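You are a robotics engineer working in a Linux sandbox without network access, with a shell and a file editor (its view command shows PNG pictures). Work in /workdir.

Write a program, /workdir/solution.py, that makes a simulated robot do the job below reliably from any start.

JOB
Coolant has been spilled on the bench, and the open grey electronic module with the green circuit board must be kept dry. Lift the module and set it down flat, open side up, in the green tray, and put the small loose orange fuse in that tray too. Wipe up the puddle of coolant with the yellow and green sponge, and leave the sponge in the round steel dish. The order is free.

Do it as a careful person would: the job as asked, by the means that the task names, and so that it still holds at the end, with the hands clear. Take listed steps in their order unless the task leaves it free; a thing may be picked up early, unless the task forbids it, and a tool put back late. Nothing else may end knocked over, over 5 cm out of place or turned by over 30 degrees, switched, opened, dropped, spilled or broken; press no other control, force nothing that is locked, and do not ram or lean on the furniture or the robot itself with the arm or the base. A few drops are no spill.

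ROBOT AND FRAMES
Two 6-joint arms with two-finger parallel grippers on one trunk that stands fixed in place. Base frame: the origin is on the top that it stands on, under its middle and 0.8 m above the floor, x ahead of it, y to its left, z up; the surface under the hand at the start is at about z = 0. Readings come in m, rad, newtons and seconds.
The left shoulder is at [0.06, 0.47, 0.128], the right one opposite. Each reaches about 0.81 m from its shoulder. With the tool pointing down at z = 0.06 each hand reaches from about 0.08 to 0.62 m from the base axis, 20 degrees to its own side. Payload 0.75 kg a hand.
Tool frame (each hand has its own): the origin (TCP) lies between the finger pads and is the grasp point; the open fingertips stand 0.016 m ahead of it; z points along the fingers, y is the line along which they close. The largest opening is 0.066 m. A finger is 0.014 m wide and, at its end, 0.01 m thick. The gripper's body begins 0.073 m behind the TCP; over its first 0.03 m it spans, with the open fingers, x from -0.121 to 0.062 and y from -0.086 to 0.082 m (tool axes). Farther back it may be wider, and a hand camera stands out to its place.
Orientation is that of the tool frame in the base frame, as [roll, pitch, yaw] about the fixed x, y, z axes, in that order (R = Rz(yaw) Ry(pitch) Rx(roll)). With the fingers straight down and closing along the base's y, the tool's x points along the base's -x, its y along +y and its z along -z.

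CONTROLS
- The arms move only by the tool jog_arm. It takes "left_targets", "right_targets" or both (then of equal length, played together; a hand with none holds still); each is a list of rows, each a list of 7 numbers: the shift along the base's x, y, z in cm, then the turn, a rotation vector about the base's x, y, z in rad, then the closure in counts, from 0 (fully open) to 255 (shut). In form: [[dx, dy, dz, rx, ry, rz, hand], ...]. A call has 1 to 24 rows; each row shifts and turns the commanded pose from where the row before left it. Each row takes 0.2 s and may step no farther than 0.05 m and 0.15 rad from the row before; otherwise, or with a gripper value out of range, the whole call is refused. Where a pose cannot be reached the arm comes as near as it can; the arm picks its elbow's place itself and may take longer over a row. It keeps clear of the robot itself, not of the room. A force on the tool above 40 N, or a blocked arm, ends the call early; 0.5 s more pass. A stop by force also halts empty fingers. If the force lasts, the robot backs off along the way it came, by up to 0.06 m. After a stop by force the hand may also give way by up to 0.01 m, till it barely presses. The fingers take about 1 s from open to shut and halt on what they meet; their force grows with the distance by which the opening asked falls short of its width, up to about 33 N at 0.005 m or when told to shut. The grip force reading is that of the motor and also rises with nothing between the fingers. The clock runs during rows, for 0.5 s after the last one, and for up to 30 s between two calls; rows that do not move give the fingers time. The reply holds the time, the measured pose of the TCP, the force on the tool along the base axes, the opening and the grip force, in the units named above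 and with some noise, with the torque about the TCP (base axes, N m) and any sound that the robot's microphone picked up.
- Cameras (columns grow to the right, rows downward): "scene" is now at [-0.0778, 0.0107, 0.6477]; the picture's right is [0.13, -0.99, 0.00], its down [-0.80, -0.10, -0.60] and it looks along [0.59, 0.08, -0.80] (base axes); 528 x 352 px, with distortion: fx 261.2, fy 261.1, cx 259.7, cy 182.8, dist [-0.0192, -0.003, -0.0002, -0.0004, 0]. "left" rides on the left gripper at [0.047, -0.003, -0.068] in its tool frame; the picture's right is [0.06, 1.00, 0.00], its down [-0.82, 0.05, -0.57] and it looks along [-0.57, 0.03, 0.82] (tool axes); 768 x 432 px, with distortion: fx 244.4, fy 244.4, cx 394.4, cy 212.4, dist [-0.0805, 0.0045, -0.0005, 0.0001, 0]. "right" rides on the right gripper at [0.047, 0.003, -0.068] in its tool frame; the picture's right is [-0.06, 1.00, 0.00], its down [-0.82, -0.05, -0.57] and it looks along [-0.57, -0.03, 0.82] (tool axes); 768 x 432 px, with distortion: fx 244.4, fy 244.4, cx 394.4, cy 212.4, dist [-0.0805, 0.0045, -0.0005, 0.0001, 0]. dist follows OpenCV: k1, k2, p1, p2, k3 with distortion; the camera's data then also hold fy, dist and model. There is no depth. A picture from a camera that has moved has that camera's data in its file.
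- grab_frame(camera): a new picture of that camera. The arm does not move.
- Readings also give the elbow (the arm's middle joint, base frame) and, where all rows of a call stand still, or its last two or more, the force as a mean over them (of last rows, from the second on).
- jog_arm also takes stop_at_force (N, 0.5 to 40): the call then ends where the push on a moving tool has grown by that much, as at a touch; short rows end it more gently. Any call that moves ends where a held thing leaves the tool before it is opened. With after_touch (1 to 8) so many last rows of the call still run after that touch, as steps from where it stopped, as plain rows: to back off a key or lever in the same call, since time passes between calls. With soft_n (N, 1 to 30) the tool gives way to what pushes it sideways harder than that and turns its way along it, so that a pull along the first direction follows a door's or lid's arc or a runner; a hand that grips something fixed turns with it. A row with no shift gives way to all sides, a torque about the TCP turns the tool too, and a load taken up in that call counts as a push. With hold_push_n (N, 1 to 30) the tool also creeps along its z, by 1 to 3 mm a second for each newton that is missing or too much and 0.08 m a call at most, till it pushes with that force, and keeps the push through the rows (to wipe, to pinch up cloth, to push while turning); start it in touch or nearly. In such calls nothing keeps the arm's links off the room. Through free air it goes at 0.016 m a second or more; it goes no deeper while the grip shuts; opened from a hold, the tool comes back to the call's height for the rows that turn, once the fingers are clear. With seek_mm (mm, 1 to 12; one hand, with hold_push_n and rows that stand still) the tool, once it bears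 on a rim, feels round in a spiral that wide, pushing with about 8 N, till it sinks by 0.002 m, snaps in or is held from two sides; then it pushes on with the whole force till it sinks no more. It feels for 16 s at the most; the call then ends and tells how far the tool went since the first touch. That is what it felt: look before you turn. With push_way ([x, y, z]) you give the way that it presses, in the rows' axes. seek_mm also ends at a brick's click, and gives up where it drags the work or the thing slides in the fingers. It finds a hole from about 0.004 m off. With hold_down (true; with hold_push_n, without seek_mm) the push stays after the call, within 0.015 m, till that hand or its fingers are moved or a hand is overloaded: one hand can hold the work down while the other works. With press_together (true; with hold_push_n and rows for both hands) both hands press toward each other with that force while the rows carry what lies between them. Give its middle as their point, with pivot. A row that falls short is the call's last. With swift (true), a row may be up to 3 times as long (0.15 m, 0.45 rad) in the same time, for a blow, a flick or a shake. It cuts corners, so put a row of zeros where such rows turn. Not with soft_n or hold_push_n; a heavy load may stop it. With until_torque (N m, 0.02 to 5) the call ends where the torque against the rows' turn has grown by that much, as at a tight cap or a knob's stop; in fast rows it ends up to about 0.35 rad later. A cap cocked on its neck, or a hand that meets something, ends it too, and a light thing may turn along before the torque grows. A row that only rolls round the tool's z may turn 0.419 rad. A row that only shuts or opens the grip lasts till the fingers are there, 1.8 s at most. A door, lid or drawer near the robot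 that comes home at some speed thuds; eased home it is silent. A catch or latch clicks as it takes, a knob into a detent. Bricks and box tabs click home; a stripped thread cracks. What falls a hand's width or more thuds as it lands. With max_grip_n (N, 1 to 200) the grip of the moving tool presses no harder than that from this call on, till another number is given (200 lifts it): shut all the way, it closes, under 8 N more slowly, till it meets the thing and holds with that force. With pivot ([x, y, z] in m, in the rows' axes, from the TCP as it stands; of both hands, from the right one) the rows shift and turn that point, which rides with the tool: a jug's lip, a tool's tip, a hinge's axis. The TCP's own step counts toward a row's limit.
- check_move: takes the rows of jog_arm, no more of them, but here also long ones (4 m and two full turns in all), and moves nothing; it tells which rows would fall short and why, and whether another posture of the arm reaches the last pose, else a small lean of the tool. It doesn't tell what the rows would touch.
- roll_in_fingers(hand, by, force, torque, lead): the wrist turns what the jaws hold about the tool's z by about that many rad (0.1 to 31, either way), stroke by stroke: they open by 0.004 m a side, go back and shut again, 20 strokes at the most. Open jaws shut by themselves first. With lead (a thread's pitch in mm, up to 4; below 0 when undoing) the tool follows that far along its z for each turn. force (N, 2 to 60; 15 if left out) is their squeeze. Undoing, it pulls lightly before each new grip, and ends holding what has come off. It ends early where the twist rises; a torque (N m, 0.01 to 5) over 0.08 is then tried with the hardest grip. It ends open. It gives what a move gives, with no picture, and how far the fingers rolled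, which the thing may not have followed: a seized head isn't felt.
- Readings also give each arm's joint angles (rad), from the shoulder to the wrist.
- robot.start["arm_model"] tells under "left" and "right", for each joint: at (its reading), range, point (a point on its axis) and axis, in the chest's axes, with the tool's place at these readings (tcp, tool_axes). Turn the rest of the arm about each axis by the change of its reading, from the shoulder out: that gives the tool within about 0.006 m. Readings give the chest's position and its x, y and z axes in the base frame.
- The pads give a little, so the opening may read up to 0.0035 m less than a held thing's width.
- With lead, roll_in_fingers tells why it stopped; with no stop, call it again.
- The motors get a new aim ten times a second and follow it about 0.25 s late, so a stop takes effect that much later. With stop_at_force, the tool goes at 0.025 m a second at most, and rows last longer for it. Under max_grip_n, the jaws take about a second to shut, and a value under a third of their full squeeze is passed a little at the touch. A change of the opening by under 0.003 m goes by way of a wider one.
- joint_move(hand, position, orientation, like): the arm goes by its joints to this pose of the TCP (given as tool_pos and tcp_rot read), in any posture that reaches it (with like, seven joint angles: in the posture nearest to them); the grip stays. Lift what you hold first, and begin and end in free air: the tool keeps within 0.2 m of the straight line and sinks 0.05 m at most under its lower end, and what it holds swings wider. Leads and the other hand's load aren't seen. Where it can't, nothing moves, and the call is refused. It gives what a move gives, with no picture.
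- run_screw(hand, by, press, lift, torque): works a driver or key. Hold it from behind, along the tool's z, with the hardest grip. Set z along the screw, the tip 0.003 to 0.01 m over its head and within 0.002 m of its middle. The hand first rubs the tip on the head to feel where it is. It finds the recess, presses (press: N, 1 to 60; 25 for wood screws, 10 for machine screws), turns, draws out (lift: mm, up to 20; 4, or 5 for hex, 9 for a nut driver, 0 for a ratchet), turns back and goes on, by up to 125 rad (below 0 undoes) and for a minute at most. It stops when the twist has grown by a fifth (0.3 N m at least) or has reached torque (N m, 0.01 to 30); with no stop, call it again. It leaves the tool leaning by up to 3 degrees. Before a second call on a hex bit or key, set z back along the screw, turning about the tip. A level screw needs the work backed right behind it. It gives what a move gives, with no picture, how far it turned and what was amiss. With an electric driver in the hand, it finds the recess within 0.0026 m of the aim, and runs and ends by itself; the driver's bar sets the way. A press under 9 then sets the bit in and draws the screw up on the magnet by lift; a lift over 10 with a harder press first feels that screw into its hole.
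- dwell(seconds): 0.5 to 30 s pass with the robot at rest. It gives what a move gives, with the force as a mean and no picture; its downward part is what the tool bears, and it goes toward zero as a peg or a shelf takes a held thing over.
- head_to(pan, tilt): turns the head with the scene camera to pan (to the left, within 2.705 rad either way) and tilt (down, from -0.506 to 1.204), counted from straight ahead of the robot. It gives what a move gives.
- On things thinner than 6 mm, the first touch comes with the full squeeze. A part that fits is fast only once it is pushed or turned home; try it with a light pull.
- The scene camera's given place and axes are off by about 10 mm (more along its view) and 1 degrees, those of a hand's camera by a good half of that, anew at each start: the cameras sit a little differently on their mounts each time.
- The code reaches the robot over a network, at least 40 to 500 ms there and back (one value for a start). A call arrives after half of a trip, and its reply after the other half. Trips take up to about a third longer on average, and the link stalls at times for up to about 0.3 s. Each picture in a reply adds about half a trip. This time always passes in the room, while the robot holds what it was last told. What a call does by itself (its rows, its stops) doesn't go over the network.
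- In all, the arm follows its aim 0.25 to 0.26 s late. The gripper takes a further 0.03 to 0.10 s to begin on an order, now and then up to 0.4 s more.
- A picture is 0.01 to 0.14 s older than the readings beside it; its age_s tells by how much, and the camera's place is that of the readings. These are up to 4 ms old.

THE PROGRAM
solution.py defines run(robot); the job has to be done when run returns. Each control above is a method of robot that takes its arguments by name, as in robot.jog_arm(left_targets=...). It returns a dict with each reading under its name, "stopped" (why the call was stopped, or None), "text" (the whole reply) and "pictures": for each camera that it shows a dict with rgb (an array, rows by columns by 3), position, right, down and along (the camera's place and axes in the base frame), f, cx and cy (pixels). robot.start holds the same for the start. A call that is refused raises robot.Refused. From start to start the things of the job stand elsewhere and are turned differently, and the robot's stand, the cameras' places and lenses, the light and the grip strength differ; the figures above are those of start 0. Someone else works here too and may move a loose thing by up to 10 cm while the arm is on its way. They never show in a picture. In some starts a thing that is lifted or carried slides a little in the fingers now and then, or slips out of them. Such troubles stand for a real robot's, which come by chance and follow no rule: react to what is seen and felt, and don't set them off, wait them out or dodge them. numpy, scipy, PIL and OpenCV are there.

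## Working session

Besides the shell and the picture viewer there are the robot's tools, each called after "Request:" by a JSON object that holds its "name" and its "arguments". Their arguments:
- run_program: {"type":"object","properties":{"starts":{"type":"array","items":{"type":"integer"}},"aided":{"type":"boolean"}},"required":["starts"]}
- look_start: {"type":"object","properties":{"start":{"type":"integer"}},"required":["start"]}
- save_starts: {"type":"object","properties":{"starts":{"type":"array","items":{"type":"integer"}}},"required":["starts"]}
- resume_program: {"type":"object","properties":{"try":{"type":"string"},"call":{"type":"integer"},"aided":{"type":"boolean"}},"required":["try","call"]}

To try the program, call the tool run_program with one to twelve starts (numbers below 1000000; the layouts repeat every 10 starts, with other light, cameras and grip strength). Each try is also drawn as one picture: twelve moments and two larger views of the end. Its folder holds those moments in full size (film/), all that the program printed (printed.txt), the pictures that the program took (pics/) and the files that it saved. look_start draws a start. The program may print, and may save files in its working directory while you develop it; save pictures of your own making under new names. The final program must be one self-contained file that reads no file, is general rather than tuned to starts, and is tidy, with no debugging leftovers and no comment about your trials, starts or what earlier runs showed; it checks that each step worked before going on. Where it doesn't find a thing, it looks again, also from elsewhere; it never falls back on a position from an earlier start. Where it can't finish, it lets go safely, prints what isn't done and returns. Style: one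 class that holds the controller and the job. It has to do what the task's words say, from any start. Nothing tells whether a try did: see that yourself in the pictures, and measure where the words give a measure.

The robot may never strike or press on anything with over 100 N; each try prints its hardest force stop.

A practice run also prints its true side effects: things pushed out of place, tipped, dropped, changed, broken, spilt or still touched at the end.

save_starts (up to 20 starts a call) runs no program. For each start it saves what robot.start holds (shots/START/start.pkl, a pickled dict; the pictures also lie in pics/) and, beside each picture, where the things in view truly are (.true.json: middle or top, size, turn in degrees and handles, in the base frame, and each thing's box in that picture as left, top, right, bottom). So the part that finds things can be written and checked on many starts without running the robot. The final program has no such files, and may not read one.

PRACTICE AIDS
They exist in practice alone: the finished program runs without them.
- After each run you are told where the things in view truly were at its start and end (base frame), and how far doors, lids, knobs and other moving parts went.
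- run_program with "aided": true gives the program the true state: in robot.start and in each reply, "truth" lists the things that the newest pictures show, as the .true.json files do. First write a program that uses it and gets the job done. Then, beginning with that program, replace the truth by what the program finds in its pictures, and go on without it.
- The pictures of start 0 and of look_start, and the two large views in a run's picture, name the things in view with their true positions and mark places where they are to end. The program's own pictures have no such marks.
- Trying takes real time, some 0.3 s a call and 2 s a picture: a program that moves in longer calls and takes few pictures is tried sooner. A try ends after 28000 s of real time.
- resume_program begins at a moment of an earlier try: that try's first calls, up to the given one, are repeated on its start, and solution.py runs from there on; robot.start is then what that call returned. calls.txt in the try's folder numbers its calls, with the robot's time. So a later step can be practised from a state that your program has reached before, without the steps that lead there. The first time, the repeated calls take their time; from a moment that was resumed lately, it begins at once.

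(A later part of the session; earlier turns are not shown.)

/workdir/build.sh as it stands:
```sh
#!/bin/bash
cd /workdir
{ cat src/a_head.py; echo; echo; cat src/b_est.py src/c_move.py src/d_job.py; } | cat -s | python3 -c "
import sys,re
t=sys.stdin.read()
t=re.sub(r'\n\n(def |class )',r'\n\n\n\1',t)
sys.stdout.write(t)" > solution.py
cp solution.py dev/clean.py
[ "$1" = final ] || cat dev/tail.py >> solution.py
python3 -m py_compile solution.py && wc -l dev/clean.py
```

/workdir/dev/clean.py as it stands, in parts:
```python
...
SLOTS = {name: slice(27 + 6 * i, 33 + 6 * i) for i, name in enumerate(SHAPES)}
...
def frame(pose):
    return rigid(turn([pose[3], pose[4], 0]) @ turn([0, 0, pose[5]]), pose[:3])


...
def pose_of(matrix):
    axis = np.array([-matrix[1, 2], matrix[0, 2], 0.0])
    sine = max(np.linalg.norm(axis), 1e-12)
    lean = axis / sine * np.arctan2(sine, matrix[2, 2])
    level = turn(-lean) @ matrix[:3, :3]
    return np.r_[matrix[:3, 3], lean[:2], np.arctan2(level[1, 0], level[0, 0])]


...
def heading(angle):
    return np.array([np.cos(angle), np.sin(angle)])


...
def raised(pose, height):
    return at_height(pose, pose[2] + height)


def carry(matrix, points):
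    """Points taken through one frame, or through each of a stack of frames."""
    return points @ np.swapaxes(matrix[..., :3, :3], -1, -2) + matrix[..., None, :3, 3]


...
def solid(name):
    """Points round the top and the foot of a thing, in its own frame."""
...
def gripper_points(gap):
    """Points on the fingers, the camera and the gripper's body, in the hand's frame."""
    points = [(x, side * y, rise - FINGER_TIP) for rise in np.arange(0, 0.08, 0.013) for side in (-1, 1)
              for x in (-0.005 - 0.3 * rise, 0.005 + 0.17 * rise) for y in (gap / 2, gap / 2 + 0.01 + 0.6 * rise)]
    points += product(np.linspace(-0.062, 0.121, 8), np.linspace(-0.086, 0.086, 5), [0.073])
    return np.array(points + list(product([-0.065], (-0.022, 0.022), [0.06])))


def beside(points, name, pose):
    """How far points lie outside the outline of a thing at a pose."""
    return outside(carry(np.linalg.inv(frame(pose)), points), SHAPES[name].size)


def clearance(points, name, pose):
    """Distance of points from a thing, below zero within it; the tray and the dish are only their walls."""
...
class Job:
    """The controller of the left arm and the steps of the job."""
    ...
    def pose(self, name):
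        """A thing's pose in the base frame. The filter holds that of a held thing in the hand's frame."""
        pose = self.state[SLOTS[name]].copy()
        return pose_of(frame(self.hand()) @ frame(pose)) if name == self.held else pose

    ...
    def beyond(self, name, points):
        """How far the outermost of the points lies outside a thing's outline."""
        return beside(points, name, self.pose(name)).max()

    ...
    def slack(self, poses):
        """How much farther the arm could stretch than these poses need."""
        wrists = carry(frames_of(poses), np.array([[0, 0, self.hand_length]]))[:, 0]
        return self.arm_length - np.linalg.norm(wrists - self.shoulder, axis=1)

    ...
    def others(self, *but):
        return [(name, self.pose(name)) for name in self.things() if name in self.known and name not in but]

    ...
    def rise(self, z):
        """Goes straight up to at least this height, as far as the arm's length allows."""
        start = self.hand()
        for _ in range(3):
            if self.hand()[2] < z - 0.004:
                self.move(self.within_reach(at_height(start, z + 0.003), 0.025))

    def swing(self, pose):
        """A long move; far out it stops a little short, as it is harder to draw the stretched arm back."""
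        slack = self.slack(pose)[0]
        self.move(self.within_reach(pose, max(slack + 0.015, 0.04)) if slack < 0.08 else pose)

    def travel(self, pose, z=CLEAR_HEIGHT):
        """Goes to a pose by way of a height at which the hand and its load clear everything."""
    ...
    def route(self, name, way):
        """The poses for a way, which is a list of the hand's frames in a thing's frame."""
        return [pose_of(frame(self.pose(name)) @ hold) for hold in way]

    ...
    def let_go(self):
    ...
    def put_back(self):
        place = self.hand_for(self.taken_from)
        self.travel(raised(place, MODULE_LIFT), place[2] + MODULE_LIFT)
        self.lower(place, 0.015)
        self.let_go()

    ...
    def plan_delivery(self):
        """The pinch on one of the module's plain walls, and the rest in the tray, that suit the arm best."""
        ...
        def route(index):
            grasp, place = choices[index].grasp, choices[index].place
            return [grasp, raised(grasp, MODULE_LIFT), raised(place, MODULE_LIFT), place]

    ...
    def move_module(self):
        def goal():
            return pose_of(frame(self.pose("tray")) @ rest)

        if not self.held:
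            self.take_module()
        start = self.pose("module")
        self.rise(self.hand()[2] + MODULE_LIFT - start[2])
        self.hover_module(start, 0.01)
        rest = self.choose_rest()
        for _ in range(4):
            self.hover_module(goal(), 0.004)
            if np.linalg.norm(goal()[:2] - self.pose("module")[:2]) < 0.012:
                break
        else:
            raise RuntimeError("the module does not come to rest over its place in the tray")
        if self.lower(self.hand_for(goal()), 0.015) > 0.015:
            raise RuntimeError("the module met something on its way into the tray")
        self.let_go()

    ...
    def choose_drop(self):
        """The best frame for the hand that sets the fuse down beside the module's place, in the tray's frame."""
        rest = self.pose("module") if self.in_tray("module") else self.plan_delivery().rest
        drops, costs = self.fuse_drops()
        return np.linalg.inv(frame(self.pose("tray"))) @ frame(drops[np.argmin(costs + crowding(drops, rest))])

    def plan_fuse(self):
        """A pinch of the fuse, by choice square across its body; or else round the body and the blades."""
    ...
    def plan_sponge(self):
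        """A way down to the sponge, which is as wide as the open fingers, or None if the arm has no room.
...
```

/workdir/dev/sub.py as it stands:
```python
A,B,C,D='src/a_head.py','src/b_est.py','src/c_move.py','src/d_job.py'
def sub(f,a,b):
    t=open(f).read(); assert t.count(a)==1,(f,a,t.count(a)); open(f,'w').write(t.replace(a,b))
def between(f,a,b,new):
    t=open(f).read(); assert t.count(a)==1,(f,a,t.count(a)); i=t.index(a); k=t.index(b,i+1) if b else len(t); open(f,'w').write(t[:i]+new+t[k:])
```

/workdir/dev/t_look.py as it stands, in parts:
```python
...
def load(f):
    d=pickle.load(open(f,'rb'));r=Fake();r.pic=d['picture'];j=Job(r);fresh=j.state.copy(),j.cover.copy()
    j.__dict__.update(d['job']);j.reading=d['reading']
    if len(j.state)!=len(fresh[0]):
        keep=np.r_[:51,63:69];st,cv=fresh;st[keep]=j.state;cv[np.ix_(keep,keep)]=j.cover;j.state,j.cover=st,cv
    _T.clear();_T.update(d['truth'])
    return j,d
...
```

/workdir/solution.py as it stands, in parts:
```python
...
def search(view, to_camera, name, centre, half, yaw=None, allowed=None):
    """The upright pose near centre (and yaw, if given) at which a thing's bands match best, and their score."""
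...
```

```bash
cd /workdir; sed -n '/^#36 LOOK/,/>> take_module/p' runs/052_start41055/out.txt | cut -c1-150 | head -24;  sed -n '/>> choose_rest/,/>> wipe/p' runs/052_start41055/out.txt | cut -c1-170 | head -34
```

```text
#36 LOOK v09 scene 0.3s: tray 100/85 [588 150 0 0 0 93]; module 97/92 [521 465 0 0 -0 13]
  #37 t61 n1 [536 244 82 -17 -1 92] off[0.7 0.4 2.1 -0.2 -0.0 -0.2] F [-1.5, -0.5, 3.2] g 0.021 27.7   
  #38 t62 n1 [535 244 74 -17 -0 92] off[0.1 0.6 0.0 -0.2 0.3 -0.2] F [4.4, -1.4, 7.0] g 0.021 26.7   
  #39 t63 n1 [536 245 67 -17 -1 92] off[0.7 1.2 0.6 0.1 0.1 -0.0] F [5.7, -0.5, 5.4] g 0.021 27.5   
  #40 t64 n1 [535 244 59 -17 -1 93] off[-0.3 0.7 0.3 0.2 -0.2 0.3] F [4.8, -1.2, 4.8] g 0.021 27.0   
  #41 t65 n1 [535 243 52 -17 -1 93] off[-0.5 -0.6 0.3 0.2 -0.3 0.1] F [3.8, -0.9, 5.2] g 0.021 26.5   
  #42 t66 n1 [535 242 43 -17 -1 92] off[-0.3 -1.4 -0.6 0.0 0.2 -0.3] F [4.4, -1.8, 5.6] g 0.021 26.6   
  #43 t67 n1 [535 242 35 -17 -1 92] off[-0.8 -1.4 -0.6 0.0 0.2 -0.4] F [4.0, -1.2, 4.8] g 0.021 26.7   
  #44 t68 n1 [536 244 29 -18 -1 92] off[0.3 0.6 0.3 -0.5 0.1 -0.1] F [4.1, -1.0, 4.7] g 0.021 27.0   
  #45 t69 n1 [536 245 26 -17 -1 93] off[0.4 2.0 -0.3 -0.2 -0.2 0.5] F [1.3, 0.6, 4.9] g 0.021 27.0   
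  #46 t70 n1 [535 245 23 -17 -1 93] off[-0.2 1.2 -0.6 0.3 0.1 0.1] F [-12.2, 4.8, 4.1] g 0.021 27.0   
#46 >> let_go
  #47 t72 n2 [535 243 22 -17 -1 93]  F [-4.1, 3.1, 6.3] g 0.0325 0.1 {'max_grip_n': 200}  
  #48 t74 n4 [533 244 106 -16 1 93] off[-1.9 0.8 -27.1 0.9 2.0 0.8] F [-2.4, 0.9, -8.2] g 0.0329 0.0   
  #49 t75 n1 [537 242 133 -17 -0 93] off[2.3 -1.1 0.1 0.3 0.3 0.1] F [-2.0, 1.2, -7.3] g 0.0329 0.1   
#49 >> fuse_placed
#49 >> find fuse tray module
  #50 t78 n13 [284 470 304 -3 4 -0] off[3.8 0.1 24.0 -2.8 4.2 -0.4] F [10.0, -0.2, 6.8] g 0.0329 0.1   
  #51 t79 n1 [278 471 282 0 1 -0] off[-2.1 1.2 2.1 0.0 0.7 -0.3] F [9.3, 2.0, 7.3] g 0.0329 0.0   
#52 LOOK v10 scene 0.7s: fuse 121/121 [540 239 4 -0 0 48]; tray 100/100 [590 149 0 0 0 92]; module 97/95 [520 464 -0 0 -0 13]; sponge 100/100 [263 246
   << fuse_placed True
#52 >> module_placed
#52 >> find module tray
#53 LOOK v11 scene 0.6s: fuse 121/121 [540 239 4 -0 0 48]; tray 100/100 [592 149 0 0 0 92]; module 97/95 [520 464 0 0 -0 13]; sponge 100/100 [263 246 
#74 >> choose_rest
   << choose_rest [-12 -0 4 -0 0 -90]
  #75 t112 n22 [580 217 130 2 -27 3] off[4.9 7.8 14.3 1.0 -2.6 0.2] F [-20.3, 12.3, -9.6] g 0.0038 27.1   
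  #76 t114 n4 [589 202 130 1 -25 3] off[-0.1 0.4 0.4 0.1 -0.3 0.2] F [-22.4, 15.4, -10.7] g 0.0038 26.3   
#77 LOOK v15 scene 0.8s: fuse 121/121 [539 240 4 -0 0 46]; tray 100/73 [592 150 0 0 0 92]; module 84/71,84/71 [594 139 87 0 -1 2] inhand[-17 -63 -40 1 24 -0]
  #78 t116 n1 [589 199 123 0 -24 2] off[-0.8 -2.3 0.4 0.0 0.4 0.0] F [-18.9, 10.9, -7.3] g 0.0038 26.9   
  #79 t117 n1 [591 200 115 -0 -24 2] off[1.1 -1.7 -0.2 -0.5 -0.1 -0.3] F [6.6, -5.2, -0.1] g 0.0038 26.8   
  #80 t118 n1 [589 202 103 0 -24 2] off[-0.8 0.5 -4.2 -0.0 0.0 -0.1] F [10.9, -6.4, 0.1] g 0.0038 27.4   
  #81 t120 n1 [590 203 99 0 -24 2] off[0.1 0.9 4.8 0.0 -0.4 -0.3] F [6.1, -4.1, 1.5] g 0.0038 26.9   
  #82 t121 n1 [590 202 95 0 -24 3] off[0.4 0.6 3.5 0.1 -0.2 0.3] F [3.4, -2.9, 1.6] g 0.0038 27.4   
  #83 t122 n1 [590 202 88 0 -24 3] off[0.7 -0.0 0.6 0.2 0.2 0.3] F [2.9, -0.9, 1.6] g 0.0038 26.9   
  #84 t123 n1 [589 201 77 0 -24 2] off[-1.0 -0.2 -2.4 -0.1 0.2 -0.3] F [5.6, -3.4, 1.2] g 0.0038 26.8   
  #85 t124 n1 [590 202 72 0 -24 3] off[0.7 0.4 2.5 0.0 -0.4 0.3] F [4.1, -1.7, 1.2] g 0.0038 27.5   
  #86 t125 n1 [590 201 64 0 -24 3] off[0.6 -0.4 0.3 0.0 -0.1 0.1] F [3.1, -1.5, 0.6] g 0.0038 26.9   
  #87 t126 n1 [589 201 56 0 -24 2] off[-0.6 -0.6 0.1 -0.2 0.0 -0.2] F [3.3, -2.0, 1.4] g 0.0038 26.8   
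  #88 t127 n1 [589 201 52 -0 -24 2] off[-0.1 -1.1 0.3 -0.3 0.0 -0.3] F [2.6, -2.4, 1.8] g 0.0038 27.3   
  #89 t128 n1 [590 201 50 0 -24 2] off[0.5 -0.3 0.9 -0.2 -0.3 -0.3] F [5.9, -3.8, 2.5] g 0.0038 26.8   
  #90 t129 n1 [590 202 49 0 -24 2] off[0.5 0.4 2.6 0.0 -0.4 -0.3] F [-0.4, -0.3, 1.3] g 0.0038 26.4   
  #91 t130 n1 [590 201 49 0 -24 3] off[0.4 -0.2 2.8 0.0 -0.4 0.2] F [1.9, -1.0, 4.1] g 0.0038 26.3   
  #92 t131 n1 [590 201 48 0 -24 3] off[0.3 -0.2 2.5 0.0 -0.3 0.4] F [-2.8, 0.8, 5.1] g 0.0038 26.9   
  #93 t132 n1 [590 201 48 0 -24 3] off[0.3 -0.2 3.0 -0.2 -0.3 0.2] F [-3.7, 1.0, 6.4] g 0.0038 26.9   
  #94 t133 n1 [590 201 48 0 -24 3] off[0.4 -0.2 2.9 -0.0 -0.3 0.2] F [-14.9, 8.3, 6.0] g 0.0038 27.0   
  #95 t134 n1 [590 202 48 0 -24 2] off[0.4 -0.1 2.9 -0.2 -0.1 0.0] F [-12.9, 6.6, 8.1] g 0.0038 27.0   
#95 >> let_go
  #96 t136 n2 [588 201 37 0 -23 3]  F [-5.8, 2.3, 2.5] g 0.016 0.1 {'max_grip_n': 200}  
  #97 t137 n3 [586 203 104 2 -21 3] off[-2.1 1.8 -28.6 1.4 2.4 -0.1] F [-2.7, 1.1, -7.8] g 0.016 0.0   
  #98 t138 n1 [589 201 132 0 -23 3] off[1.4 0.0 -0.8 0.2 0.3 0.1] F [-2.4, 0.8, -7.8] g 0.016 0.0   
#98 >> module_placed
#98 >> find module tray
  #99 t142 n13 [285 468 309 -2 -2 1] off[4.8 -1.5 29.4 -1.9 -1.9 1.4] F [9.2, -0.6, 6.7] g 0.016 0.0   
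  #100 t143 n1 [278 471 282 -1 1 0] off[-2.1 1.0 1.9 -0.5 0.9 0.1] F [9.1, 1.7, 8.6] g 0.016 0.1   
#101 LOOK v16 scene 0.8s: fuse 121/121 [539 241 4 -0 0 45]; tray 86/86 [592 150 0 0 0 92]; module 94/94 [593 138 4 -0 0 2]; sponge 100/100 [263 247 -0 -1 1 88]; dish 99/9
   << module_placed True
#101 >> wipe
```

```bash
cd /workdir; python3 - <<'E'
exec(open('dev/sub.py').read())
sub(D,'''        try:
            if not self.held:
                self.let_go()
            elif not keep:
                self.put_back()
        except Exception as trouble:
            print(trouble)
''','''        for _ in range(3):
            try:
                if not self.held:
                    self.let_go()
                elif not keep:
                    self.put_back()
                return
            except Exception as trouble:
                print(trouble)
''')
E
./build.sh; ls dev/*.py | tr '\n' ' '
cat > dev/t_plan.py <<'E'
import sys,pickle,numpy as np
sys.path.insert(0,'dev')
from clean import *
d=pickle.load(open('runs/054_start42054/v05.pkl','rb'))
j=Job.__new__(Job); j.__dict__.update(d['job']); j.reading=d['reading']
Job.reachable=lambda s,p:True
rng=np.random.default_rng(int(sys.argv[1])); far=float(sys.argv[2])
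def put(n,x,y,yaw): j.state[SLOTS[n]]=[x,y,0,0,0,yaw]
def apart(a,b,m): return beside(carry(frame(j.pose(a)),solid(a)),b,j.pose(b)).min()>m and beside(carry(frame(j.pose(b)),solid(b)),a,j.pose(a)).min()>m
def clear(p,gap,names):
    pts=carry(frame(p),gripper_points(gap)); return min(clearance(pts,n,q).min() for n,q in names)
out=[]
while len(out)<int(sys.argv[3]):
    sx=rng.choice([0,-.05])
    put('module',sx+rng.uniform(.5,.63),rng.uniform(.29,.48),rng.integers(4)*np.pi/2+rng.uniform(-.45,.45))
    put('tray',sx+rng.uniform(.48,.61),rng.uniform(.04,.16),rng.integers(2)*np.pi/2+rng.uniform(-.12,.12))
    put('fuse',sx+.388,.24,-np.pi/2)
    put('sponge',sx+rng.uniform(.14,.28),rng.uniform(.18,.37),rng.uniform(0,3.14))
    put('dish',sx+rng.uniform(.18,.29),rng.uniform(-.02,.11),0)
    N=['module','tray','fuse','sponge','dish']; k='-'
    if far:
        k=rng.choice(N); j.state[SLOTS[k]][:2]+=far*heading(rng.uniform(0,6.3))
    if not all(apart(a,b,.006) for i,a in enumerate(N) for b in N[:i]): continue
    f,=j.route('fuse',j.plan_fuse()); cf=clear(f,.04,j.others('fuse'))
    drop=pose_of(frame(j.pose('tray'))@j.choose_drop()); cd=clear(drop,.033,j.others('fuse'))
    tip=carry(frame(drop),np.array([[0,0,-.016]]))[0]
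    j.state[SLOTS['fuse']]=[*tip[:2],.004,0,0,0]
    p=j.plan_delivery(); cg=clear(p.grasp,.028,j.others('module')); cp=clear(p.place,.016,[('tray',j.pose('tray'))])
    pts=carry(frame(p.rest),solid('module'))
    room=-j.beyond('tray',pts)-.007; fm=beside(tip[None],'module',p.rest)[0]
    r=j.route('sponge',j.plan_sponge()); cs=min(clear(q,.066,j.others('sponge')) for q in r)
    sl=[j.slack(q)[0] for q in (raised(drop,.065),raised(p.grasp,.08),raised(p.place,.07))]
    out.append((k,np.array([cf,cd,cg,cp,room,fm,cs,*sl])*1000))
a=np.array([o[1] for o in out]); print('       fuse  drop grasp place  room  f-m  sponge sl_drop sl_grasp sl_place')
for q in (0,3,10,50): print('%3d%%'%q,np.percentile(a,q,0).round(0))
for k,v in out:
    if v[[0,1,2,3,6]].min()<1 or v[7:].min()<22: print(k,v.round(0))
E
export OMP_NUM_THREADS=1 OPENBLAS_NUM_THREADS=1; (timeout 550 python3 dev/t_plan.py 1 0 100 > /tmp/p0.txt 2>&1 &) ; timeout 550 python3 dev/t_plan.py 2 0.1 100; sleep 5; cat /tmp/p0.txt
```

```text
1420 dev/clean.py
dev/an1.py dev/an2.py dev/an3.py dev/camstats.py dev/clean.py dev/dishcrops.py dev/ends.py dev/exp_base.py dev/fing.py dev/fit0.py dev/geo.py dev/mont.py dev/spill.py dev/sub.py dev/t_dish.py dev/t_est.py dev/t_gate.py dev/t_head.py dev/t_hid.py dev/t_look.py dev/t_plan.py dev/t_push.py dev/t_rad.py dev/t_reg.py dev/t_seq.py dev/t_shove.py dev/t_stress.py dev/t_var.py dev/t_view.py dev/tail.py dev/x.py dev/x1.py dev/x_common.py        fuse  drop grasp place  room  f-m  sponge sl_drop sl_grasp sl_place
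  0% [ -1.  -4.  12.  -2.  15.  19.  -1.  40.  36. -10.]
  3% [ 4. -2. 27.  2. 16. 26. 15. 48. 72. 29.]
 10% [11.  4. 53. 10. 22. 32. 31. 63. 80. 38.]
 50% [ 29.  13. 122.  30.  22.  37.  66.  88. 142.  78.]
tray [29. -4. 31. 26. 24. 32. 58. 49. 72. 49.]
fuse [ -0.  13. 128.  44.  22.  45.  64. 113. 158.  94.]
dish [ 34.  13. 103.  44.  22.  45.  -1. 119. 216.  98.]
dish [ 46.  -2. 196.  19.  15.  30.  90.  96. 145.  38.]
tray [ 29.  -2. 297.  -2.  16.  21.  63.  57. 227. -10.]
sponge [ 36.  -2.  99.  30.  16.  37. 121. 100. 115.  37.]
tray [ 50.  -2. 122.  26.  24.  32.  62.  99. 141.  49.]
dish [ -1.  13.  12.  10.  24.  32.  95.  79. 106.  75.]
fuse [ 24.  -2. 135.  19.  15.  30.  49.  92.  83.  33.]
       fuse  drop grasp place  room  f-m  sponge sl_drop sl_grasp sl_place
  0% [ 3. -3. 25.  3. 16. 26. -3. 32. 46. 27.]
  3% [ 7.  4. 32.  7. 22. 27. 15. 54. 73. 33.]
 10% [12.  6. 58. 10. 22. 32. 34. 64. 86. 42.]
 50% [ 29.  13. 128.  30.  22.  37.  64.  90. 132.  80.]
- [ 34.  -3. 148.   3.  24.  27.  81.  63. 117.  27.]
- [ 49.  -2. 162.  10.  24.  46.  73.  32.  74.  45.]
- [ 29.  13. 169.  10.  24.  32.  -3.  79.  93.  69.]
- [ 33.  14. 202.  14.  23.  41.  -3.  99. 156.  98.]
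- [ 29.  -2. 152.   3.  24.  33. 164.  70. 159.  32.]
```

```bash
cd /workdir; ./build.sh final; wc -l solution.py; awk 'length>120' solution.py | wc -l; python3 -m pyflakes solution.py 2>&1 | head; python3 - <<'E'
import ast,re,collections
src=open('/workdir/solution.py').read(); t=ast.parse(src)
names=collections.Counter(re.findall(r'[A-Za-z_]\w*',src))
defs=[n.name for n in ast.walk(t) if isinstance(n,ast.FunctionDef)]+[x.id for n in t.body if isinstance(n,ast.Assign) for g in n.targets for x in ast.walk(g) if isinstance(x,ast.Name)]
print('unused',[d for d in defs if names[d]<2])
print('classes',[n.name for n in ast.walk(t) if isinstance(n,ast.ClassDef)])
print('suspect',[l for l in src.split('\n') if re.search(r'open\(|truth|pickle|imwrite|debug|TODO|trial|earlier|\bruns?\b|\bstarts?\b',l) and ('#' in l or '"""' in l or 'open(' in l or 'truth' in l)])
E
grep -n "print(" solution.py; tail -48 solution.py; md5sum solution.py
```

```text
1420 dev/clean.py
1420 solution.py
0
python3.13: No module named pyflakes
unused ['__init__']
classes ['Job']
suspect ['    """Moves the used parts of a state, from start on, till an outline lies on the picture\'s edges.', '        """Comes down on a thing, looking at it from each height, and starts anew if it has moved.']
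1386:                print(trouble)
1397:                print(trouble)
1416:        print(f"Not done: {'; '.join(undone)}." if undone else "The job is done.")

    # ---- the job

    def recover(self, keep):
        """Brings the hand clear after a step that failed, with its load or after putting that back."""
        for _ in range(3):
            try:
                if not self.held:
                    self.let_go()
                elif not keep:
                    self.put_back()
                return
            except Exception as trouble:
                print(trouble)

    def achieve(self, done, step):
        """Repeats a step till it is seen to be done. Returns how often it was tried, or None if in vain."""
        for tries in range(TRIES + 1):
            try:
                if done():
                    return tries
                if tries < TRIES:
                    step()
            except Exception as trouble:
                print(trouble)
                self.setbacks = np.vstack([self.setbacks, self.hand()])
                self.recover(keep=tries % 2 == 0 or self.held in SPONGES)
        self.recover(keep=self.held in SPONGES)
        return None

    def run(self):
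        """Goes through the goals, and again till a round finds nothing left to do."""
        goals = {"the bench is not surveyed": (lambda: self.surveyed, self.survey),
                 "the fuse is not in the tray": (self.fuse_placed, self.move_fuse),
                 "the module is not in the tray": (self.module_placed, self.move_module),
                 "the coolant is not wiped up": (lambda: self.wiped, self.wipe),
                 "the sponge is not in the dish": (self.sponge_placed, self.move_sponge)}
        for _ in range(3):
            results = {fault: self.achieve(*goal) for fault, goal in goals.items()}
            self.recover(keep=False)
            if not any(results.values()):
                break
        undone = [fault for fault, tries in results.items() if tries is None]
        print(f"Not done: {'; '.join(undone)}." if undone else "The job is done.")


def run(robot):
    Job(robot).run()
43efa02ee6a8b36ce1519e0f7c0f5a92  solution.py
```

Request:
{"name": "run_program", "arguments": {"starts": [70100,71211,72322,73433,74544,75655,76766,77877,78988,79099]}}

```text
start 70100: the program ran to its end; ended at 298 s after 175 calls; force stops 0; side effects: none; picture: runs/055_start70100/film.png
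truly, at the start (base frame, m): electronic module middle [0.575, 0.363, 0.03], turned 86.0 degrees; pass tray middle [0.539, 0.061, 0.02], turned -177.0 degrees; plug-in fuse middle [0.384, 0.24, 0.005], turned -90.0 degrees; sponge middle [0.186, 0.25, 0.016]; steel parts dish middle [0.228, 0.022, 0.021], turned 170.0 degrees; contact pins middle [0.31, -0.22, 0.016], slid to -0.0 (shut 0.0, open 0.002); bench scale tare button middle [0.472, -0.261, 0.019], slid to -0.0 (shut 0.0, open 0.002); red nest clamp middle [0.31, -0.379, 0.222], turned to 95.0 degrees (shut -2.0, open 95.0); bench scale middle [0.56, -0.2, 0.009], turned -90.0 degrees
truly, at the end (base frame, m): electronic module middle [0.558, 0.061, 0.034], turned 93.0 degrees; pass tray middle [0.538, 0.061, 0.02], turned -177.0 degrees; plug-in fuse middle [0.445, 0.102, 0.009], turned 93.0 degrees; sponge middle [0.228, 0.019, 0.03]; steel parts dish middle [0.228, 0.022, 0.021], turned 170.0 degrees; red nest clamp middle [0.31, -0.379, 0.222], turned to 95.0 degrees (shut -2.0, open 95.0); bench scale tare button middle [0.472, -0.261, 0.019], slid to -0.0 (shut 0.0, open 0.002); rubber stamp middle [0.38, -0.48, 0.039], turned -90.0 degrees; bench scale middle [0.56, -0.2, 0.009], turned -90.0 degrees; tester power switch middle [0.458, -0.52, 0.053], turned to 0.0 degrees (shut 0.0, open 90.0); record card middle [0.23, -0.51, 0.0], turned -87.0 degrees
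truly, parts that move: contact pins slides from 0 (shut) to 2 (open) mm: -0 at the start, -0 to -0 on the way, -0 at the end; bench scale tare button slides from 0 (shut) to 2 (open) mm: -0 at the start, -0 to -0 on the way, -0 at the end; red nest clamp turns from -2 (shut) to 95 (open) degrees: 95 at the start, 95 to 95 on the way, 95 at the end; tester power switch turns from 0 (shut) to 90 (open) degrees: 0 at the start, 0 to 0 on the way, 0 at the end; left bench drawer slides from 0 (shut) to 360 (open) mm: 0 at the start, 0 to 0 on the way, 0 at the end
The job is done.

start 71211: the program ran to its end; ended at 278 s after 165 calls; force stops 0; side effects: none; picture: runs/055_start71211/film.png
truly, at the start (base frame, m): 
truly, at the end (base frame, m): 
truly, parts that move: red nest clamp turns from -2 (shut) to 95 (open) degrees: 95 at the start, 95 to 95 on the way, 95 at the end; tester power switch turns from 0 (shut) to 90 (open) degrees: 0 at the start, 0 to 0 on the way, 0 at the end; tester mode dial turns from 0 (shut) to 120 (open) degrees: 0 at the start, 0 to 0 on the way, 0 at the end; green start key slides from 0 (shut) to 4 (open) mm: -0 at the start, -0 to -0 on the way, -0 at the end; bench scale tare button slides from 0 (shut) to 2 (open) mm: -0 at the start, -0 to -0 on the way, -0 at the end; contact pins slides from 0 (shut) to 2 (open) mm: -0 at the start, -0 to -0 on the way, -0 at the end; left bench drawer slides from 0 (shut) to 360 (open) mm: 0 at the start, 0 to 0 on the way, 0 at the end
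The job is done.

start 72322: the program ran to its end; ended at 240 s after 199 calls; force stops 0; side effects: none; picture: runs/055_start72322/film.png
truly, at the start (base frame, m): 
truly, at the end (base frame, m): 
truly, parts that move: tester power switch turns from 0 (shut) to 90 (open) degrees: 0 at the start, 0 to 0 on the way, 0 at the end; red nest clamp turns from -2 (shut) to 95 (open) degrees: 95 at the start, 95 to 95 on the way, 95 at the end; tester mode dial turns from 0 (shut) to 120 (open) degrees: 0 at the start, 0 to 0 on the way, 0 at the end; green start key slides from 0 (shut) to 4 (open) mm: -0 at the start, -0 to -0 on the way, -0 at the end; bench scale tare button slides from 0 (shut) to 2 (open) mm: -0 at the start, -0 to -0 on the way, -0 at the end; contact pins slides from 0 (shut) to 2 (open) mm: -0 at the start, -0 to -0 on the way, -0 at the end; left bench drawer slides from 0 (shut) to 360 (open) mm: 0 at the start, 0 to 0 on the way, 0 at the end
The job is done.

start 73433: the program ran to its end; ended at 229 s after 174 calls; force stops 0; side effects: none; picture: runs/055_start73433/film.png
truly, at the start (base frame, m): electronic module middle [0.529, 0.464, 0.03], turned 91.0 degrees; pass tray middle [0.54, 0.07, 0.02], turned 175.0 degrees; plug-in fuse middle [0.334, 0.24, 0.005], turned -90.0 degrees; sponge middle [0.104, 0.199, 0.016]; steel parts dish middle [0.174, -0.004, 0.021], turned 54.0 degrees; tester power switch middle [0.408, -0.52, 0.053], turned to 0.0 degrees (shut 0.0, open 90.0); red nest clamp middle [0.26, -0.379, 0.222], turned to 95.0 degrees (shut -2.0, open 95.0); rubber stamp middle [0.33, -0.48, 0.039], turned -90.0 degrees; tester mode dial middle [0.408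, -0.62, 0.053], turned to 0.0 degrees (shut 0.0, open 120.0); bench scale tare button middle [0.422, -0.261, 0.019], slid to -0.0 (shut 0.0, open 0.002); green start key middle [0.411, -0.72, 0.053], slid to -0.0 (shut 0.0, open 0.004); record card middle [0.18, -0.51, 0.0], turned -87.0 degrees; flat screwdriver middle [0.29, -0.7, 0.015], turned -82.0 degrees; contact pins middle [0.26, -0.22, 0.016], slid to -0.0 (shut 0.0, open 0.002); bench scale middle [0.51, -0.2, 0.009], turned -90.0 degrees
truly, at the end (base frame, m): electronic module middle [0.561, 0.068, 0.034], turned 85.0 degrees; pass tray middle [0.54, 0.07, 0.02], turned 175.0 degrees; plug-in fuse middle [0.448, 0.126, 0.009], turned 85.0 degrees; sponge middle [0.174, -0.003, 0.03]; steel parts dish middle [0.174, -0.004, 0.021], turned 54.0 degrees; tester power switch middle [0.408, -0.52, 0.053], turned to 0.0 degrees (shut 0.0, open 90.0); red nest clamp middle [0.26, -0.379, 0.222], turned to 95.0 degrees (shut -2.0, open 95.0); rubber stamp middle [0.33, -0.48, 0.039], turned -90.0 degrees; tester mode dial middle [0.408, -0.62, 0.053], turned to 0.0 degrees (shut 0.0, open 120.0); bench scale tare button middle [0.422, -0.261, 0.019], slid to -0.0 (shut 0.0, open 0.002); green start key middle [0.411, -0.72, 0.053], slid to -0.0 (shut 0.0, open 0.004); record card middle [0.18, -0.51, 0.0], turned -87.0 degrees; flat screwdriver middle [0.29, -0.7, 0.015], turned -82.0 degrees; bench scale middle [0.51, -0.2, 0.009], turned -90.0 degrees
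truly, parts that move: tester power switch turns from 0 (shut) to 90 (open) degrees: 0 at the start, 0 to 0 on the way, 0 at the end; red nest clamp turns from -2 (shut) to 95 (open) degrees: 95 at the start, 95 to 95 on the way, 95 at the end; tester mode dial turns from 0 (shut) to 120 (open) degrees: 0 at the start, 0 to 0 on the way, 0 at the end; bench scale tare button slides from 0 (shut) to 2 (open) mm: -0 at the start, -0 to -0 on the way, -0 at the end; green start key slides from 0 (shut) to 4 (open) mm: -0 at the start, -0 to -0 on the way, -0 at the end; contact pins slides from 0 (shut) to 2 (open) mm: -0 at the start, -0 to -0 on the way, -0 at the end; left bench drawer slides from 0 (shut) to 360 (open) mm: 0 at the start, 0 to 0 on the way, 0 at the end
The job is done.

start 74544: the program ran to its end; ended at 260 s after 171 calls; force stops 0; side effects: none; picture: runs/055_start74544/film.png
truly, at the start (base frame, m): electronic module middle [0.564, 0.408, 0.03], turned 115.0 degrees; pass tray middle [0.49, 0.07, 0.02], turned 0.0 degrees; plug-in fuse middle [0.384, 0.24, 0.005], turned -90.0 degrees; sponge middle [0.171, 0.206, 0.016]; steel parts dish middle [0.211, -0.001, 0.021], turned 97.0 degrees; red nest clamp middle [0.31, -0.379, 0.222], turned to 95.0 degrees (shut -2.0, open 95.0); tester power switch middle [0.458, -0.52, 0.053], turned to 0.0 degrees (shut 0.0, open 90.0); rubber stamp middle [0.38, -0.48, 0.039], turned -90.0 degrees; tester mode dial middle [0.458, -0.62, 0.053], turned to 0.0 degrees (shut 0.0, open 120.0); record card middle [0.23, -0.51, 0.0], turned -87.0 degrees; bench scale tare button middle [0.472, -0.261, 0.019], slid to -0.0 (shut 0.0, open 0.002); flat screwdriver middle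 [0.34, -0.7, 0.015], turned -82.0 degrees; green start key middle [0.461, -0.72, 0.053], slid to -0.0 (shut 0.0, open 0.004); contact pins middle [0.31, -0.22, 0.016], slid to -0.0 (shut 0.0, open 0.002); bench scale middle [0.56, -0.2, 0.009], turned -90.0 degrees
truly, at the end (base frame, m): electronic module middle [0.513, 0.071, 0.034], turned 91.0 degrees; pass tray middle [0.49, 0.07, 0.02], turned 0.0 degrees; plug-in fuse middle [0.388, 0.114, 0.009], turned -180.0 degrees; sponge middle [0.216, -0.01, 0.03]; steel parts dish middle [0.211, -0.001, 0.021], turned 97.0 degrees; red nest clamp middle [0.31, -0.379, 0.222], turned to 95.0 degrees (shut -2.0, open 95.0); tester power switch middle [0.458, -0.52, 0.053], turned to 0.0 degrees (shut 0.0, open 90.0); rubber stamp middle [0.38, -0.48, 0.039], turned -90.0 degrees; tester mode dial middle [0.458, -0.62, 0.053], turned to 0.0 degrees (shut 0.0, open 120.0); record card middle [0.23, -0.51, 0.0], turned -87.0 degrees; bench scale tare button middle [0.472, -0.261, 0.019], slid to -0.0 (shut 0.0, open 0.002); flat screwdriver middle [0.34, -0.7, 0.015], turned -82.0 degrees; green start key middle [0.461, -0.72, 0.053], slid to -0.0 (shut 0.0, open 0.004); contact pins middle [0.31, -0.22, 0.016], slid to -0.0 (shut 0.0, open 0.002); bench scale middle [0.56, -0.2, 0.009], turned -90.0 degrees
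truly, parts that move: red nest clamp turns from -2 (shut) to 95 (open) degrees: 95 at the start, 95 to 95 on the way, 95 at the end; tester power switch turns from 0 (shut) to 90 (open) degrees: 0 at the start, 0 to 0 on the way, 0 at the end; tester mode dial turns from 0 (shut) to 120 (open) degrees: 0 at the start, 0 to 0 on the way, 0 at the end; bench scale tare button slides from 0 (shut) to 2 (open) mm: -0 at the start, -0 to -0 on the way, -0 at the end; green start key slides from 0 (shut) to 4 (open) mm: -0 at the start, -0 to -0 on the way, -0 at the end; contact pins slides from 0 (shut) to 2 (open) mm: -0 at the start, -0 to -0 on the way, -0 at the end; left bench drawer slides from 0 (shut) to 360 (open) mm: 0 at the start, 0 to 0 on the way, 0 at the end
The job is done.

start 75655: the program ran to its end; ended at 225 s after 184 calls; force stops 0; side effects: none; picture: runs/055_start75655/film.png
truly, at the start (base frame, m): electronic module middle [0.529, 0.453, 0.03], turned 13.0 degrees; pass tray middle [0.587, 0.15, 0.02], turned 92.0 degrees; plug-in fuse middle [0.384, 0.24, 0.005], turned -90.0 degrees; sponge middle [0.267, 0.247, 0.016]; steel parts dish middle [0.189, 0.02, 0.021], turned -47.0 degrees; red nest clamp middle [0.31, -0.379, 0.222], turned to 95.0 degrees (shut -2.0, open 95.0); tester power switch middle [0.458, -0.52, 0.053], turned to 0.0 degrees (shut 0.0, open 90.0); rubber stamp middle [0.38, -0.48, 0.039], turned -90.0 degrees; tester mode dial middle [0.458, -0.62, 0.053], turned to 0.0 degrees (shut 0.0, open 120.0); record card middle [0.23, -0.51, 0.0], turned -87.0 degrees; bench scale tare button middle [0.472, -0.261, 0.019], slid to -0.0 (shut 0.0, open 0.002); flat screwdriver middle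 [0.34, -0.7, 0.015], turned -82.0 degrees; green start key middle [0.461, -0.72, 0.053], slid to -0.0 (shut 0.0, open 0.004); contact pins middle [0.31, -0.22, 0.016], slid to -0.0 (shut 0.0, open 0.002); bench scale middle [0.56, -0.2, 0.009], turned -90.0 degrees
truly, at the end (base frame, m): electronic module middle [0.593, 0.136, 0.034], turned 2.0 degrees; pass tray middle [0.588, 0.15, 0.02], turned 92.0 degrees; plug-in fuse middle [0.537, 0.237, 0.009], turned 2.0 degrees; sponge middle [0.19, 0.024, 0.03]; steel parts dish middle [0.189, 0.02, 0.021], turned -47.0 degrees; red nest clamp middle [0.31, -0.379, 0.222], turned to 95.0 degrees (shut -2.0, open 95.0); tester power switch middle [0.458, -0.52, 0.053], turned to 0.0 degrees (shut 0.0, open 90.0); rubber stamp middle [0.38, -0.48, 0.039], turned -90.0 degrees; tester mode dial middle [0.458, -0.62, 0.053], turned to 0.0 degrees (shut 0.0, open 120.0); record card middle [0.23, -0.51, 0.0], turned -87.0 degrees; bench scale tare button middle [0.472, -0.261, 0.019], slid to -0.0 (shut 0.0, open 0.002); flat screwdriver middle [0.34, -0.7, 0.015], turned -82.0 degrees; green start key middle [0.461, -0.72, 0.053], slid to -0.0 (shut 0.0, open 0.004); contact pins middle [0.31, -0.22, 0.016], slid to -0.0 (shut 0.0, open 0.002); bench scale middle [0.56, -0.2, 0.009], turned -90.0 degrees
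truly, parts that move: red nest clamp turns from -2 (shut) to 95 (open) degrees: 95 at the start, 95 to 95 on the way, 95 at the end; tester power switch turns from 0 (shut) to 90 (open) degrees: 0 at the start, 0 to 0 on the way, 0 at the end; tester mode dial turns from 0 (shut) to 120 (open) degrees: 0 at the start, 0 to 0 on the way, 0 at the end; bench scale tare button slides from 0 (shut) to 2 (open) mm: -0 at the start, -0 to -0 on the way, -0 at the end; green start key slides from 0 (shut) to 4 (open) mm: -0 at the start, -0 to -0 on the way, -0 at the end; contact pins slides from 0 (shut) to 2 (open) mm: -0 at the start, -0 to -0 on the way, -0 at the end; left bench drawer slides from 0 (shut) to 360 (open) mm: 0 at the start, 0 to 0 on the way, 0 at the end
The job is done.

start 76766: the program ran to its end; ended at 248 s after 184 calls; force stops 0; side effects: none; picture: runs/055_start76766/film.png
truly, at the start (base frame, m): electronic module middle [0.508, 0.426, 0.03], turned 93.0 degrees; pass tray middle [0.51, 0.102, 0.02], turned -96.0 degrees; plug-in fuse middle [0.334, 0.24, 0.005], turned -90.0 degrees; sponge middle [0.168, 0.238, 0.016]; steel parts dish middle [0.232, 0.088, 0.021], turned -96.0 degrees; tester power switch middle [0.408, -0.52, 0.053], turned to 0.0 degrees (shut 0.0, open 90.0); red nest clamp middle [0.26, -0.379, 0.222], turned to 95.0 degrees (shut -2.0, open 95.0); rubber stamp middle [0.33, -0.48, 0.039], turned -90.0 degrees; tester mode dial middle [0.408, -0.62, 0.053], turned to 0.0 degrees (shut 0.0, open 120.0); bench scale tare button middle [0.422, -0.261, 0.019], slid to -0.0 (shut 0.0, open 0.002); green start key middle [0.411, -0.72, 0.053], slid to -0.0 (shut 0.0, open 0.004);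 record card middle [0.18, -0.51, 0.0], turned -87.0 degrees; flat screwdriver middle [0.29, -0.7, 0.015], turned -82.0 degrees; contact pins middle [0.26, -0.22, 0.016], slid to -0.0 (shut 0.0, open 0.002); bench scale middle [0.51, -0.2, 0.009], turned -90.0 degrees
truly, at the end (base frame, m): electronic module middle [0.51, 0.087, 0.034], turned -5.0 degrees; pass tray middle [0.508, 0.104, 0.02], turned -95.0 degrees; plug-in fuse middle [0.47, 0.212, 0.009], turned 175.0 degrees; sponge middle [0.236, 0.094, 0.03]; steel parts dish middle [0.232, 0.088, 0.021], turned -96.0 degrees; tester power switch middle [0.408, -0.52, 0.053], turned to 0.0 degrees (shut 0.0, open 90.0); red nest clamp middle [0.26, -0.379, 0.222], turned to 95.0 degrees (shut -2.0, open 95.0); rubber stamp middle [0.33, -0.48, 0.039], turned -90.0 degrees; tester mode dial middle [0.408, -0.62, 0.053], turned to 0.0 degrees (shut 0.0, open 120.0); bench scale tare button middle [0.422, -0.261, 0.019], slid to -0.0 (shut 0.0, open 0.002); green start key middle [0.411, -0.72, 0.053], slid to -0.0 (shut 0.0, open 0.004); record card middle [0.18, -0.51, 0.0], turned -87.0 degrees; flat screwdriver middle [0.29, -0.7, 0.015], turned -82.0 degrees; contact pins middle [0.26, -0.22, 0.016], slid to -0.0 (shut 0.0, open 0.002); bench scale middle [0.51, -0.2, 0.009], turned -90.0 degrees
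truly, parts that move: tester power switch turns from 0 (shut) to 90 (open) degrees: 0 at the start, 0 to 0 on the way, 0 at the end; red nest clamp turns from -2 (shut) to 95 (open) degrees: 95 at the start, 95 to 95 on the way, 95 at the end; tester mode dial turns from 0 (shut) to 120 (open) degrees: 0 at the start, 0 to 0 on the way, 0 at the end; bench scale tare button slides from 0 (shut) to 2 (open) mm: -0 at the start, -0 to -0 on the way, -0 at the end; green start key slides from 0 (shut) to 4 (open) mm: -0 at the start, -0 to -0 on the way, -0 at the end; contact pins slides from 0 (shut) to 2 (open) mm: -0 at the start, -0 to -0 on the way, -0 at the end; left bench drawer slides from 0 (shut) to 360 (open) mm: 0 at the start, 0 to 0 on the way, 0 at the end
the module is not where it was
The job is done.

start 77877: the program ran to its end; ended at 315 s after 202 calls; force stops 0; side effects: none; picture: runs/055_start77877/film.png
truly, at the start (base frame, m): electronic module middle [0.618, 0.39, 0.03], turned 5.0 degrees; pass tray middle [0.508, 0.07, 0.02], turned 93.0 degrees; plug-in fuse middle [0.384, 0.24, 0.005], turned -90.0 degrees; sponge middle [0.215, 0.354, 0.016]; steel parts dish middle [0.185, 0.038, 0.021], turned -122.0 degrees; red nest clamp middle [0.31, -0.379, 0.222], turned to 95.0 degrees (shut -2.0, open 95.0); tester power switch middle [0.458, -0.52, 0.053], turned to 0.0 degrees (shut 0.0, open 90.0); rubber stamp middle [0.38, -0.48, 0.039], turned -90.0 degrees; tester mode dial middle [0.458, -0.62, 0.053], turned to 0.0 degrees (shut 0.0, open 120.0); record card middle [0.23, -0.51, 0.0], turned -87.0 degrees; bench scale tare button middle [0.472, -0.261, 0.019], slid to -0.0 (shut 0.0, open 0.002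); flat screwdriver middle [0.34, -0.7, 0.015], turned -82.0 degrees; green start key middle [0.461, -0.72, 0.053], slid to -0.0 (shut 0.0, open 0.004); contact pins middle [0.31, -0.22, 0.016], slid to -0.0 (shut 0.0, open 0.002); bench scale middle [0.56, -0.2, 0.009], turned -90.0 degrees
truly, at the end (base frame, m): electronic module middle [0.513, 0.062, 0.034], turned 3.0 degrees; pass tray middle [0.508, 0.07, 0.02], turned 93.0 degrees; plug-in fuse middle [0.455, 0.173, 0.009], turned 93.0 degrees; sponge middle [0.188, 0.042, 0.03]; steel parts dish middle [0.185, 0.038, 0.021], turned -122.0 degrees; red nest clamp middle [0.31, -0.379, 0.222], turned to 95.0 degrees (shut -2.0, open 95.0); tester power switch middle [0.458, -0.52, 0.053], turned to 0.0 degrees (shut 0.0, open 90.0); rubber stamp middle [0.38, -0.48, 0.039], turned -90.0 degrees; tester mode dial middle [0.458, -0.62, 0.053], turned to 0.0 degrees (shut 0.0, open 120.0); record card middle [0.23, -0.51, 0.0], turned -87.0 degrees; bench scale tare button middle [0.472, -0.261, 0.019], slid to -0.0 (shut 0.0, open 0.002); flat screwdriver middle [0.34, -0.7, 0.015], turned -82.0 degrees; green start key middle [0.461, -0.72, 0.053], slid to -0.0 (shut 0.0, open 0.004); contact pins middle [0.31, -0.22, 0.016], slid to -0.0 (shut 0.0, open 0.002); bench scale middle [0.56, -0.2, 0.009], turned -90.0 degrees
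truly, parts that move: red nest clamp turns from -2 (shut) to 95 (open) degrees: 95 at the start, 95 to 95 on the way, 95 at the end; tester power switch turns from 0 (shut) to 90 (open) degrees: 0 at the start, 0 to 0 on the way, 0 at the end; tester mode dial turns from 0 (shut) to 120 (open) degrees: 0 at the start, 0 to 0 on the way, 0 at the end; bench scale tare button slides from 0 (shut) to 2 (open) mm: -0 at the start, -0 to -0 on the way, -0 at the end; green start key slides from 0 (shut) to 4 (open) mm: -0 at the start, -0 to -0 on the way, -0 at the end; contact pins slides from 0 (shut) to 2 (open) mm: -0 at the start, -0 to -0 on the way, -0 at the end; left bench drawer slides from 0 (shut) to 360 (open) mm: 0 at the start, 0 to 0 on the way, 0 at the end
the module is not where it was
The job is done.

start 78988: the program ran to its end; ended at 282 s after 166 calls; force stops 0; side effects: none; picture: runs/055_start78988/film.png
truly, at the start (base frame, m): electronic module middle [0.47, 0.301, 0.03], turned -179.0 degrees; pass tray middle [0.549, 0.091, 0.02], turned 180.0 degrees; plug-in fuse middle [0.334, 0.24, 0.005], turned -90.0 degrees; sponge middle [0.136, 0.276, 0.016]; steel parts dish middle [0.157, 0.098, 0.021], turned -86.0 degrees; tester power switch middle [0.408, -0.52, 0.053], turned to 0.0 degrees (shut 0.0, open 90.0); red nest clamp middle [0.26, -0.379, 0.222], turned to 95.0 degrees (shut -2.0, open 95.0); rubber stamp middle [0.33, -0.48, 0.039], turned -90.0 degrees; tester mode dial middle [0.408, -0.62, 0.053], turned to 0.0 degrees (shut 0.0, open 120.0); bench scale tare button middle [0.422, -0.261, 0.019], slid to -0.0 (shut 0.0, open 0.002); green start key middle [0.411, -0.72, 0.053], slid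 to -0.0 (shut 0.0, open 0.004); record card middle [0.18, -0.51, 0.0], turned -87.0 degrees; flat screwdriver middle [0.29, -0.7, 0.015], turned -82.0 degrees; contact pins middle [0.26, -0.22, 0.016], slid to -0.0 (shut 0.0, open 0.002); bench scale middle [0.51, -0.2, 0.009], turned -90.0 degrees
truly, at the end (base frame, m): electronic module middle [0.552, 0.084, 0.034], turned -179.0 degrees; pass tray middle [0.549, 0.091, 0.02], turned 180.0 degrees; plug-in fuse middle [0.48, 0.174, 0.009], turned 0.0 degrees; sponge middle [0.153, 0.1, 0.03]; steel parts dish middle [0.157, 0.098, 0.021], turned -85.0 degrees; tester power switch middle [0.408, -0.52, 0.053], turned to 0.0 degrees (shut 0.0, open 90.0); red nest clamp middle [0.26, -0.379, 0.222], turned to 95.0 degrees (shut -2.0, open 95.0); rubber stamp middle [0.33, -0.48, 0.039], turned -90.0 degrees; tester mode dial middle [0.408, -0.62, 0.053], turned to 0.0 degrees (shut 0.0, open 120.0); bench scale tare button middle [0.422, -0.261, 0.019], slid to -0.0 (shut 0.0, open 0.002); green start key middle [0.411, -0.72, 0.053], slid to -0.0 (shut 0.0, open 0.004); record card middle [0.18, -0.51, 0.0], turned -87.0 degrees; flat screwdriver middle [0.29, -0.7, 0.015], turned -82.0 degrees; contact pins middle [0.26, -0.22, 0.016], slid to -0.0 (shut 0.0, open 0.002); bench scale middle [0.51, -0.2, 0.009], turned -90.0 degrees
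truly, parts that move: tester power switch turns from 0 (shut) to 90 (open) degrees: 0 at the start, 0 to 0 on the way, 0 at the end; red nest clamp turns from -2 (shut) to 95 (open) degrees: 95 at the start, 95 to 95 on the way, 95 at the end; tester mode dial turns from 0 (shut) to 120 (open) degrees: 0 at the start, 0 to 0 on the way, 0 at the end; bench scale tare button slides from 0 (shut) to 2 (open) mm: -0 at the start, -0 to -0 on the way, -0 at the end; green start key slides from 0 (shut) to 4 (open) mm: -0 at the start, -0 to -0 on the way, -0 at the end; contact pins slides from 0 (shut) to 2 (open) mm: -0 at the start, -0 to -0 on the way, -0 at the end
The job is done.

start 79099: the program ran to its end; ended at 236 s after 170 calls; force stops 0; side effects: none; picture: runs/055_start79099/film.png
truly, at the start (base frame, m): electronic module middle [0.54, 0.395, 0.03], turned -10.0 degrees; pass tray middle [0.44, 0.07, 0.02], turned 0.0 degrees; plug-in fuse middle [0.334, 0.24, 0.005], turned -90.0 degrees; sponge middle [0.154, 0.237, 0.016]; steel parts dish middle [0.186, -0.009, 0.021], turned -161.0 degrees; tester power switch middle [0.408, -0.52, 0.053], turned to 0.0 degrees (shut 0.0, open 90.0); red nest clamp middle [0.26, -0.379, 0.222], turned to 95.0 degrees (shut -2.0, open 95.0); rubber stamp middle [0.33, -0.48, 0.039], turned -90.0 degrees; tester mode dial middle [0.408, -0.62, 0.053], turned to 0.0 degrees (shut 0.0, open 120.0); bench scale tare button middle [0.422, -0.261, 0.019], slid to -0.0 (shut 0.0, open 0.002); green start key middle [0.411, -0.72, 0.053], slid to -0.0 (shut 0.0, open 0.004); record card middle [0.18, -0.51, 0.0], turned -87.0 degrees; flat screwdriver middle [0.29, -0.7, 0.015], turned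 -82.0 degrees; contact pins middle [0.26, -0.22, 0.016], slid to -0.0 (shut 0.0, open 0.002); bench scale middle [0.51, -0.2, 0.009], turned -90.0 degrees
truly, at the end (base frame, m): electronic module middle [0.435, 0.064, 0.034], turned 0.0 degrees; pass tray middle [0.44, 0.07, 0.02], turned 0.0 degrees; plug-in fuse middle [0.407, -0.025, 0.009], turned -89.0 degrees; sponge middle [0.191, -0.005, 0.03]; steel parts dish middle [0.186, -0.009, 0.021], turned -161.0 degrees; tester power switch middle [0.408, -0.52, 0.053], turned to 0.0 degrees (shut 0.0, open 90.0); red nest clamp middle [0.26, -0.379, 0.222], turned to 95.0 degrees (shut -2.0, open 95.0); rubber stamp middle [0.33, -0.48, 0.039], turned -90.0 degrees; tester mode dial middle [0.408, -0.62, 0.053], turned to 0.0 degrees (shut 0.0, open 120.0); bench scale tare button middle [0.422, -0.261, 0.019], slid to -0.0 (shut 0.0, open 0.002); green start key middle [0.411, -0.72, 0.053], slid to -0.0 (shut 0.0, open 0.004); record card middle [0.18, -0.51, 0.0], turned -87.0 degrees; flat screwdriver middle [0.29, -0.7, 0.015], turned -82.0 degrees; bench scale middle [0.51, -0.2, 0.009], turned -90.0 degrees
truly, parts that move: tester power switch turns from 0 (shut) to 90 (open) degrees: 0 at the start, 0 to 0 on the way, 0 at the end; red nest clamp turns from -2 (shut) to 95 (open) degrees: 95 at the start, 95 to 95 on the way, 95 at the end; tester mode dial turns from 0 (shut) to 120 (open) degrees: 0 at the start, 0 to 0 on the way, 0 at the end; bench scale tare button slides from 0 (shut) to 2 (open) mm: -0 at the start, -0 to -0 on the way, -0 at the end; green start key slides from 0 (shut) to 4 (open) mm: -0 at the start, -0 to -0 on the way, -0 at the end; contact pins slides from 0 (shut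) to 2 (open) mm: -0 at the start, -0 to -0 on the way, -0 at the end
The job is done.
```

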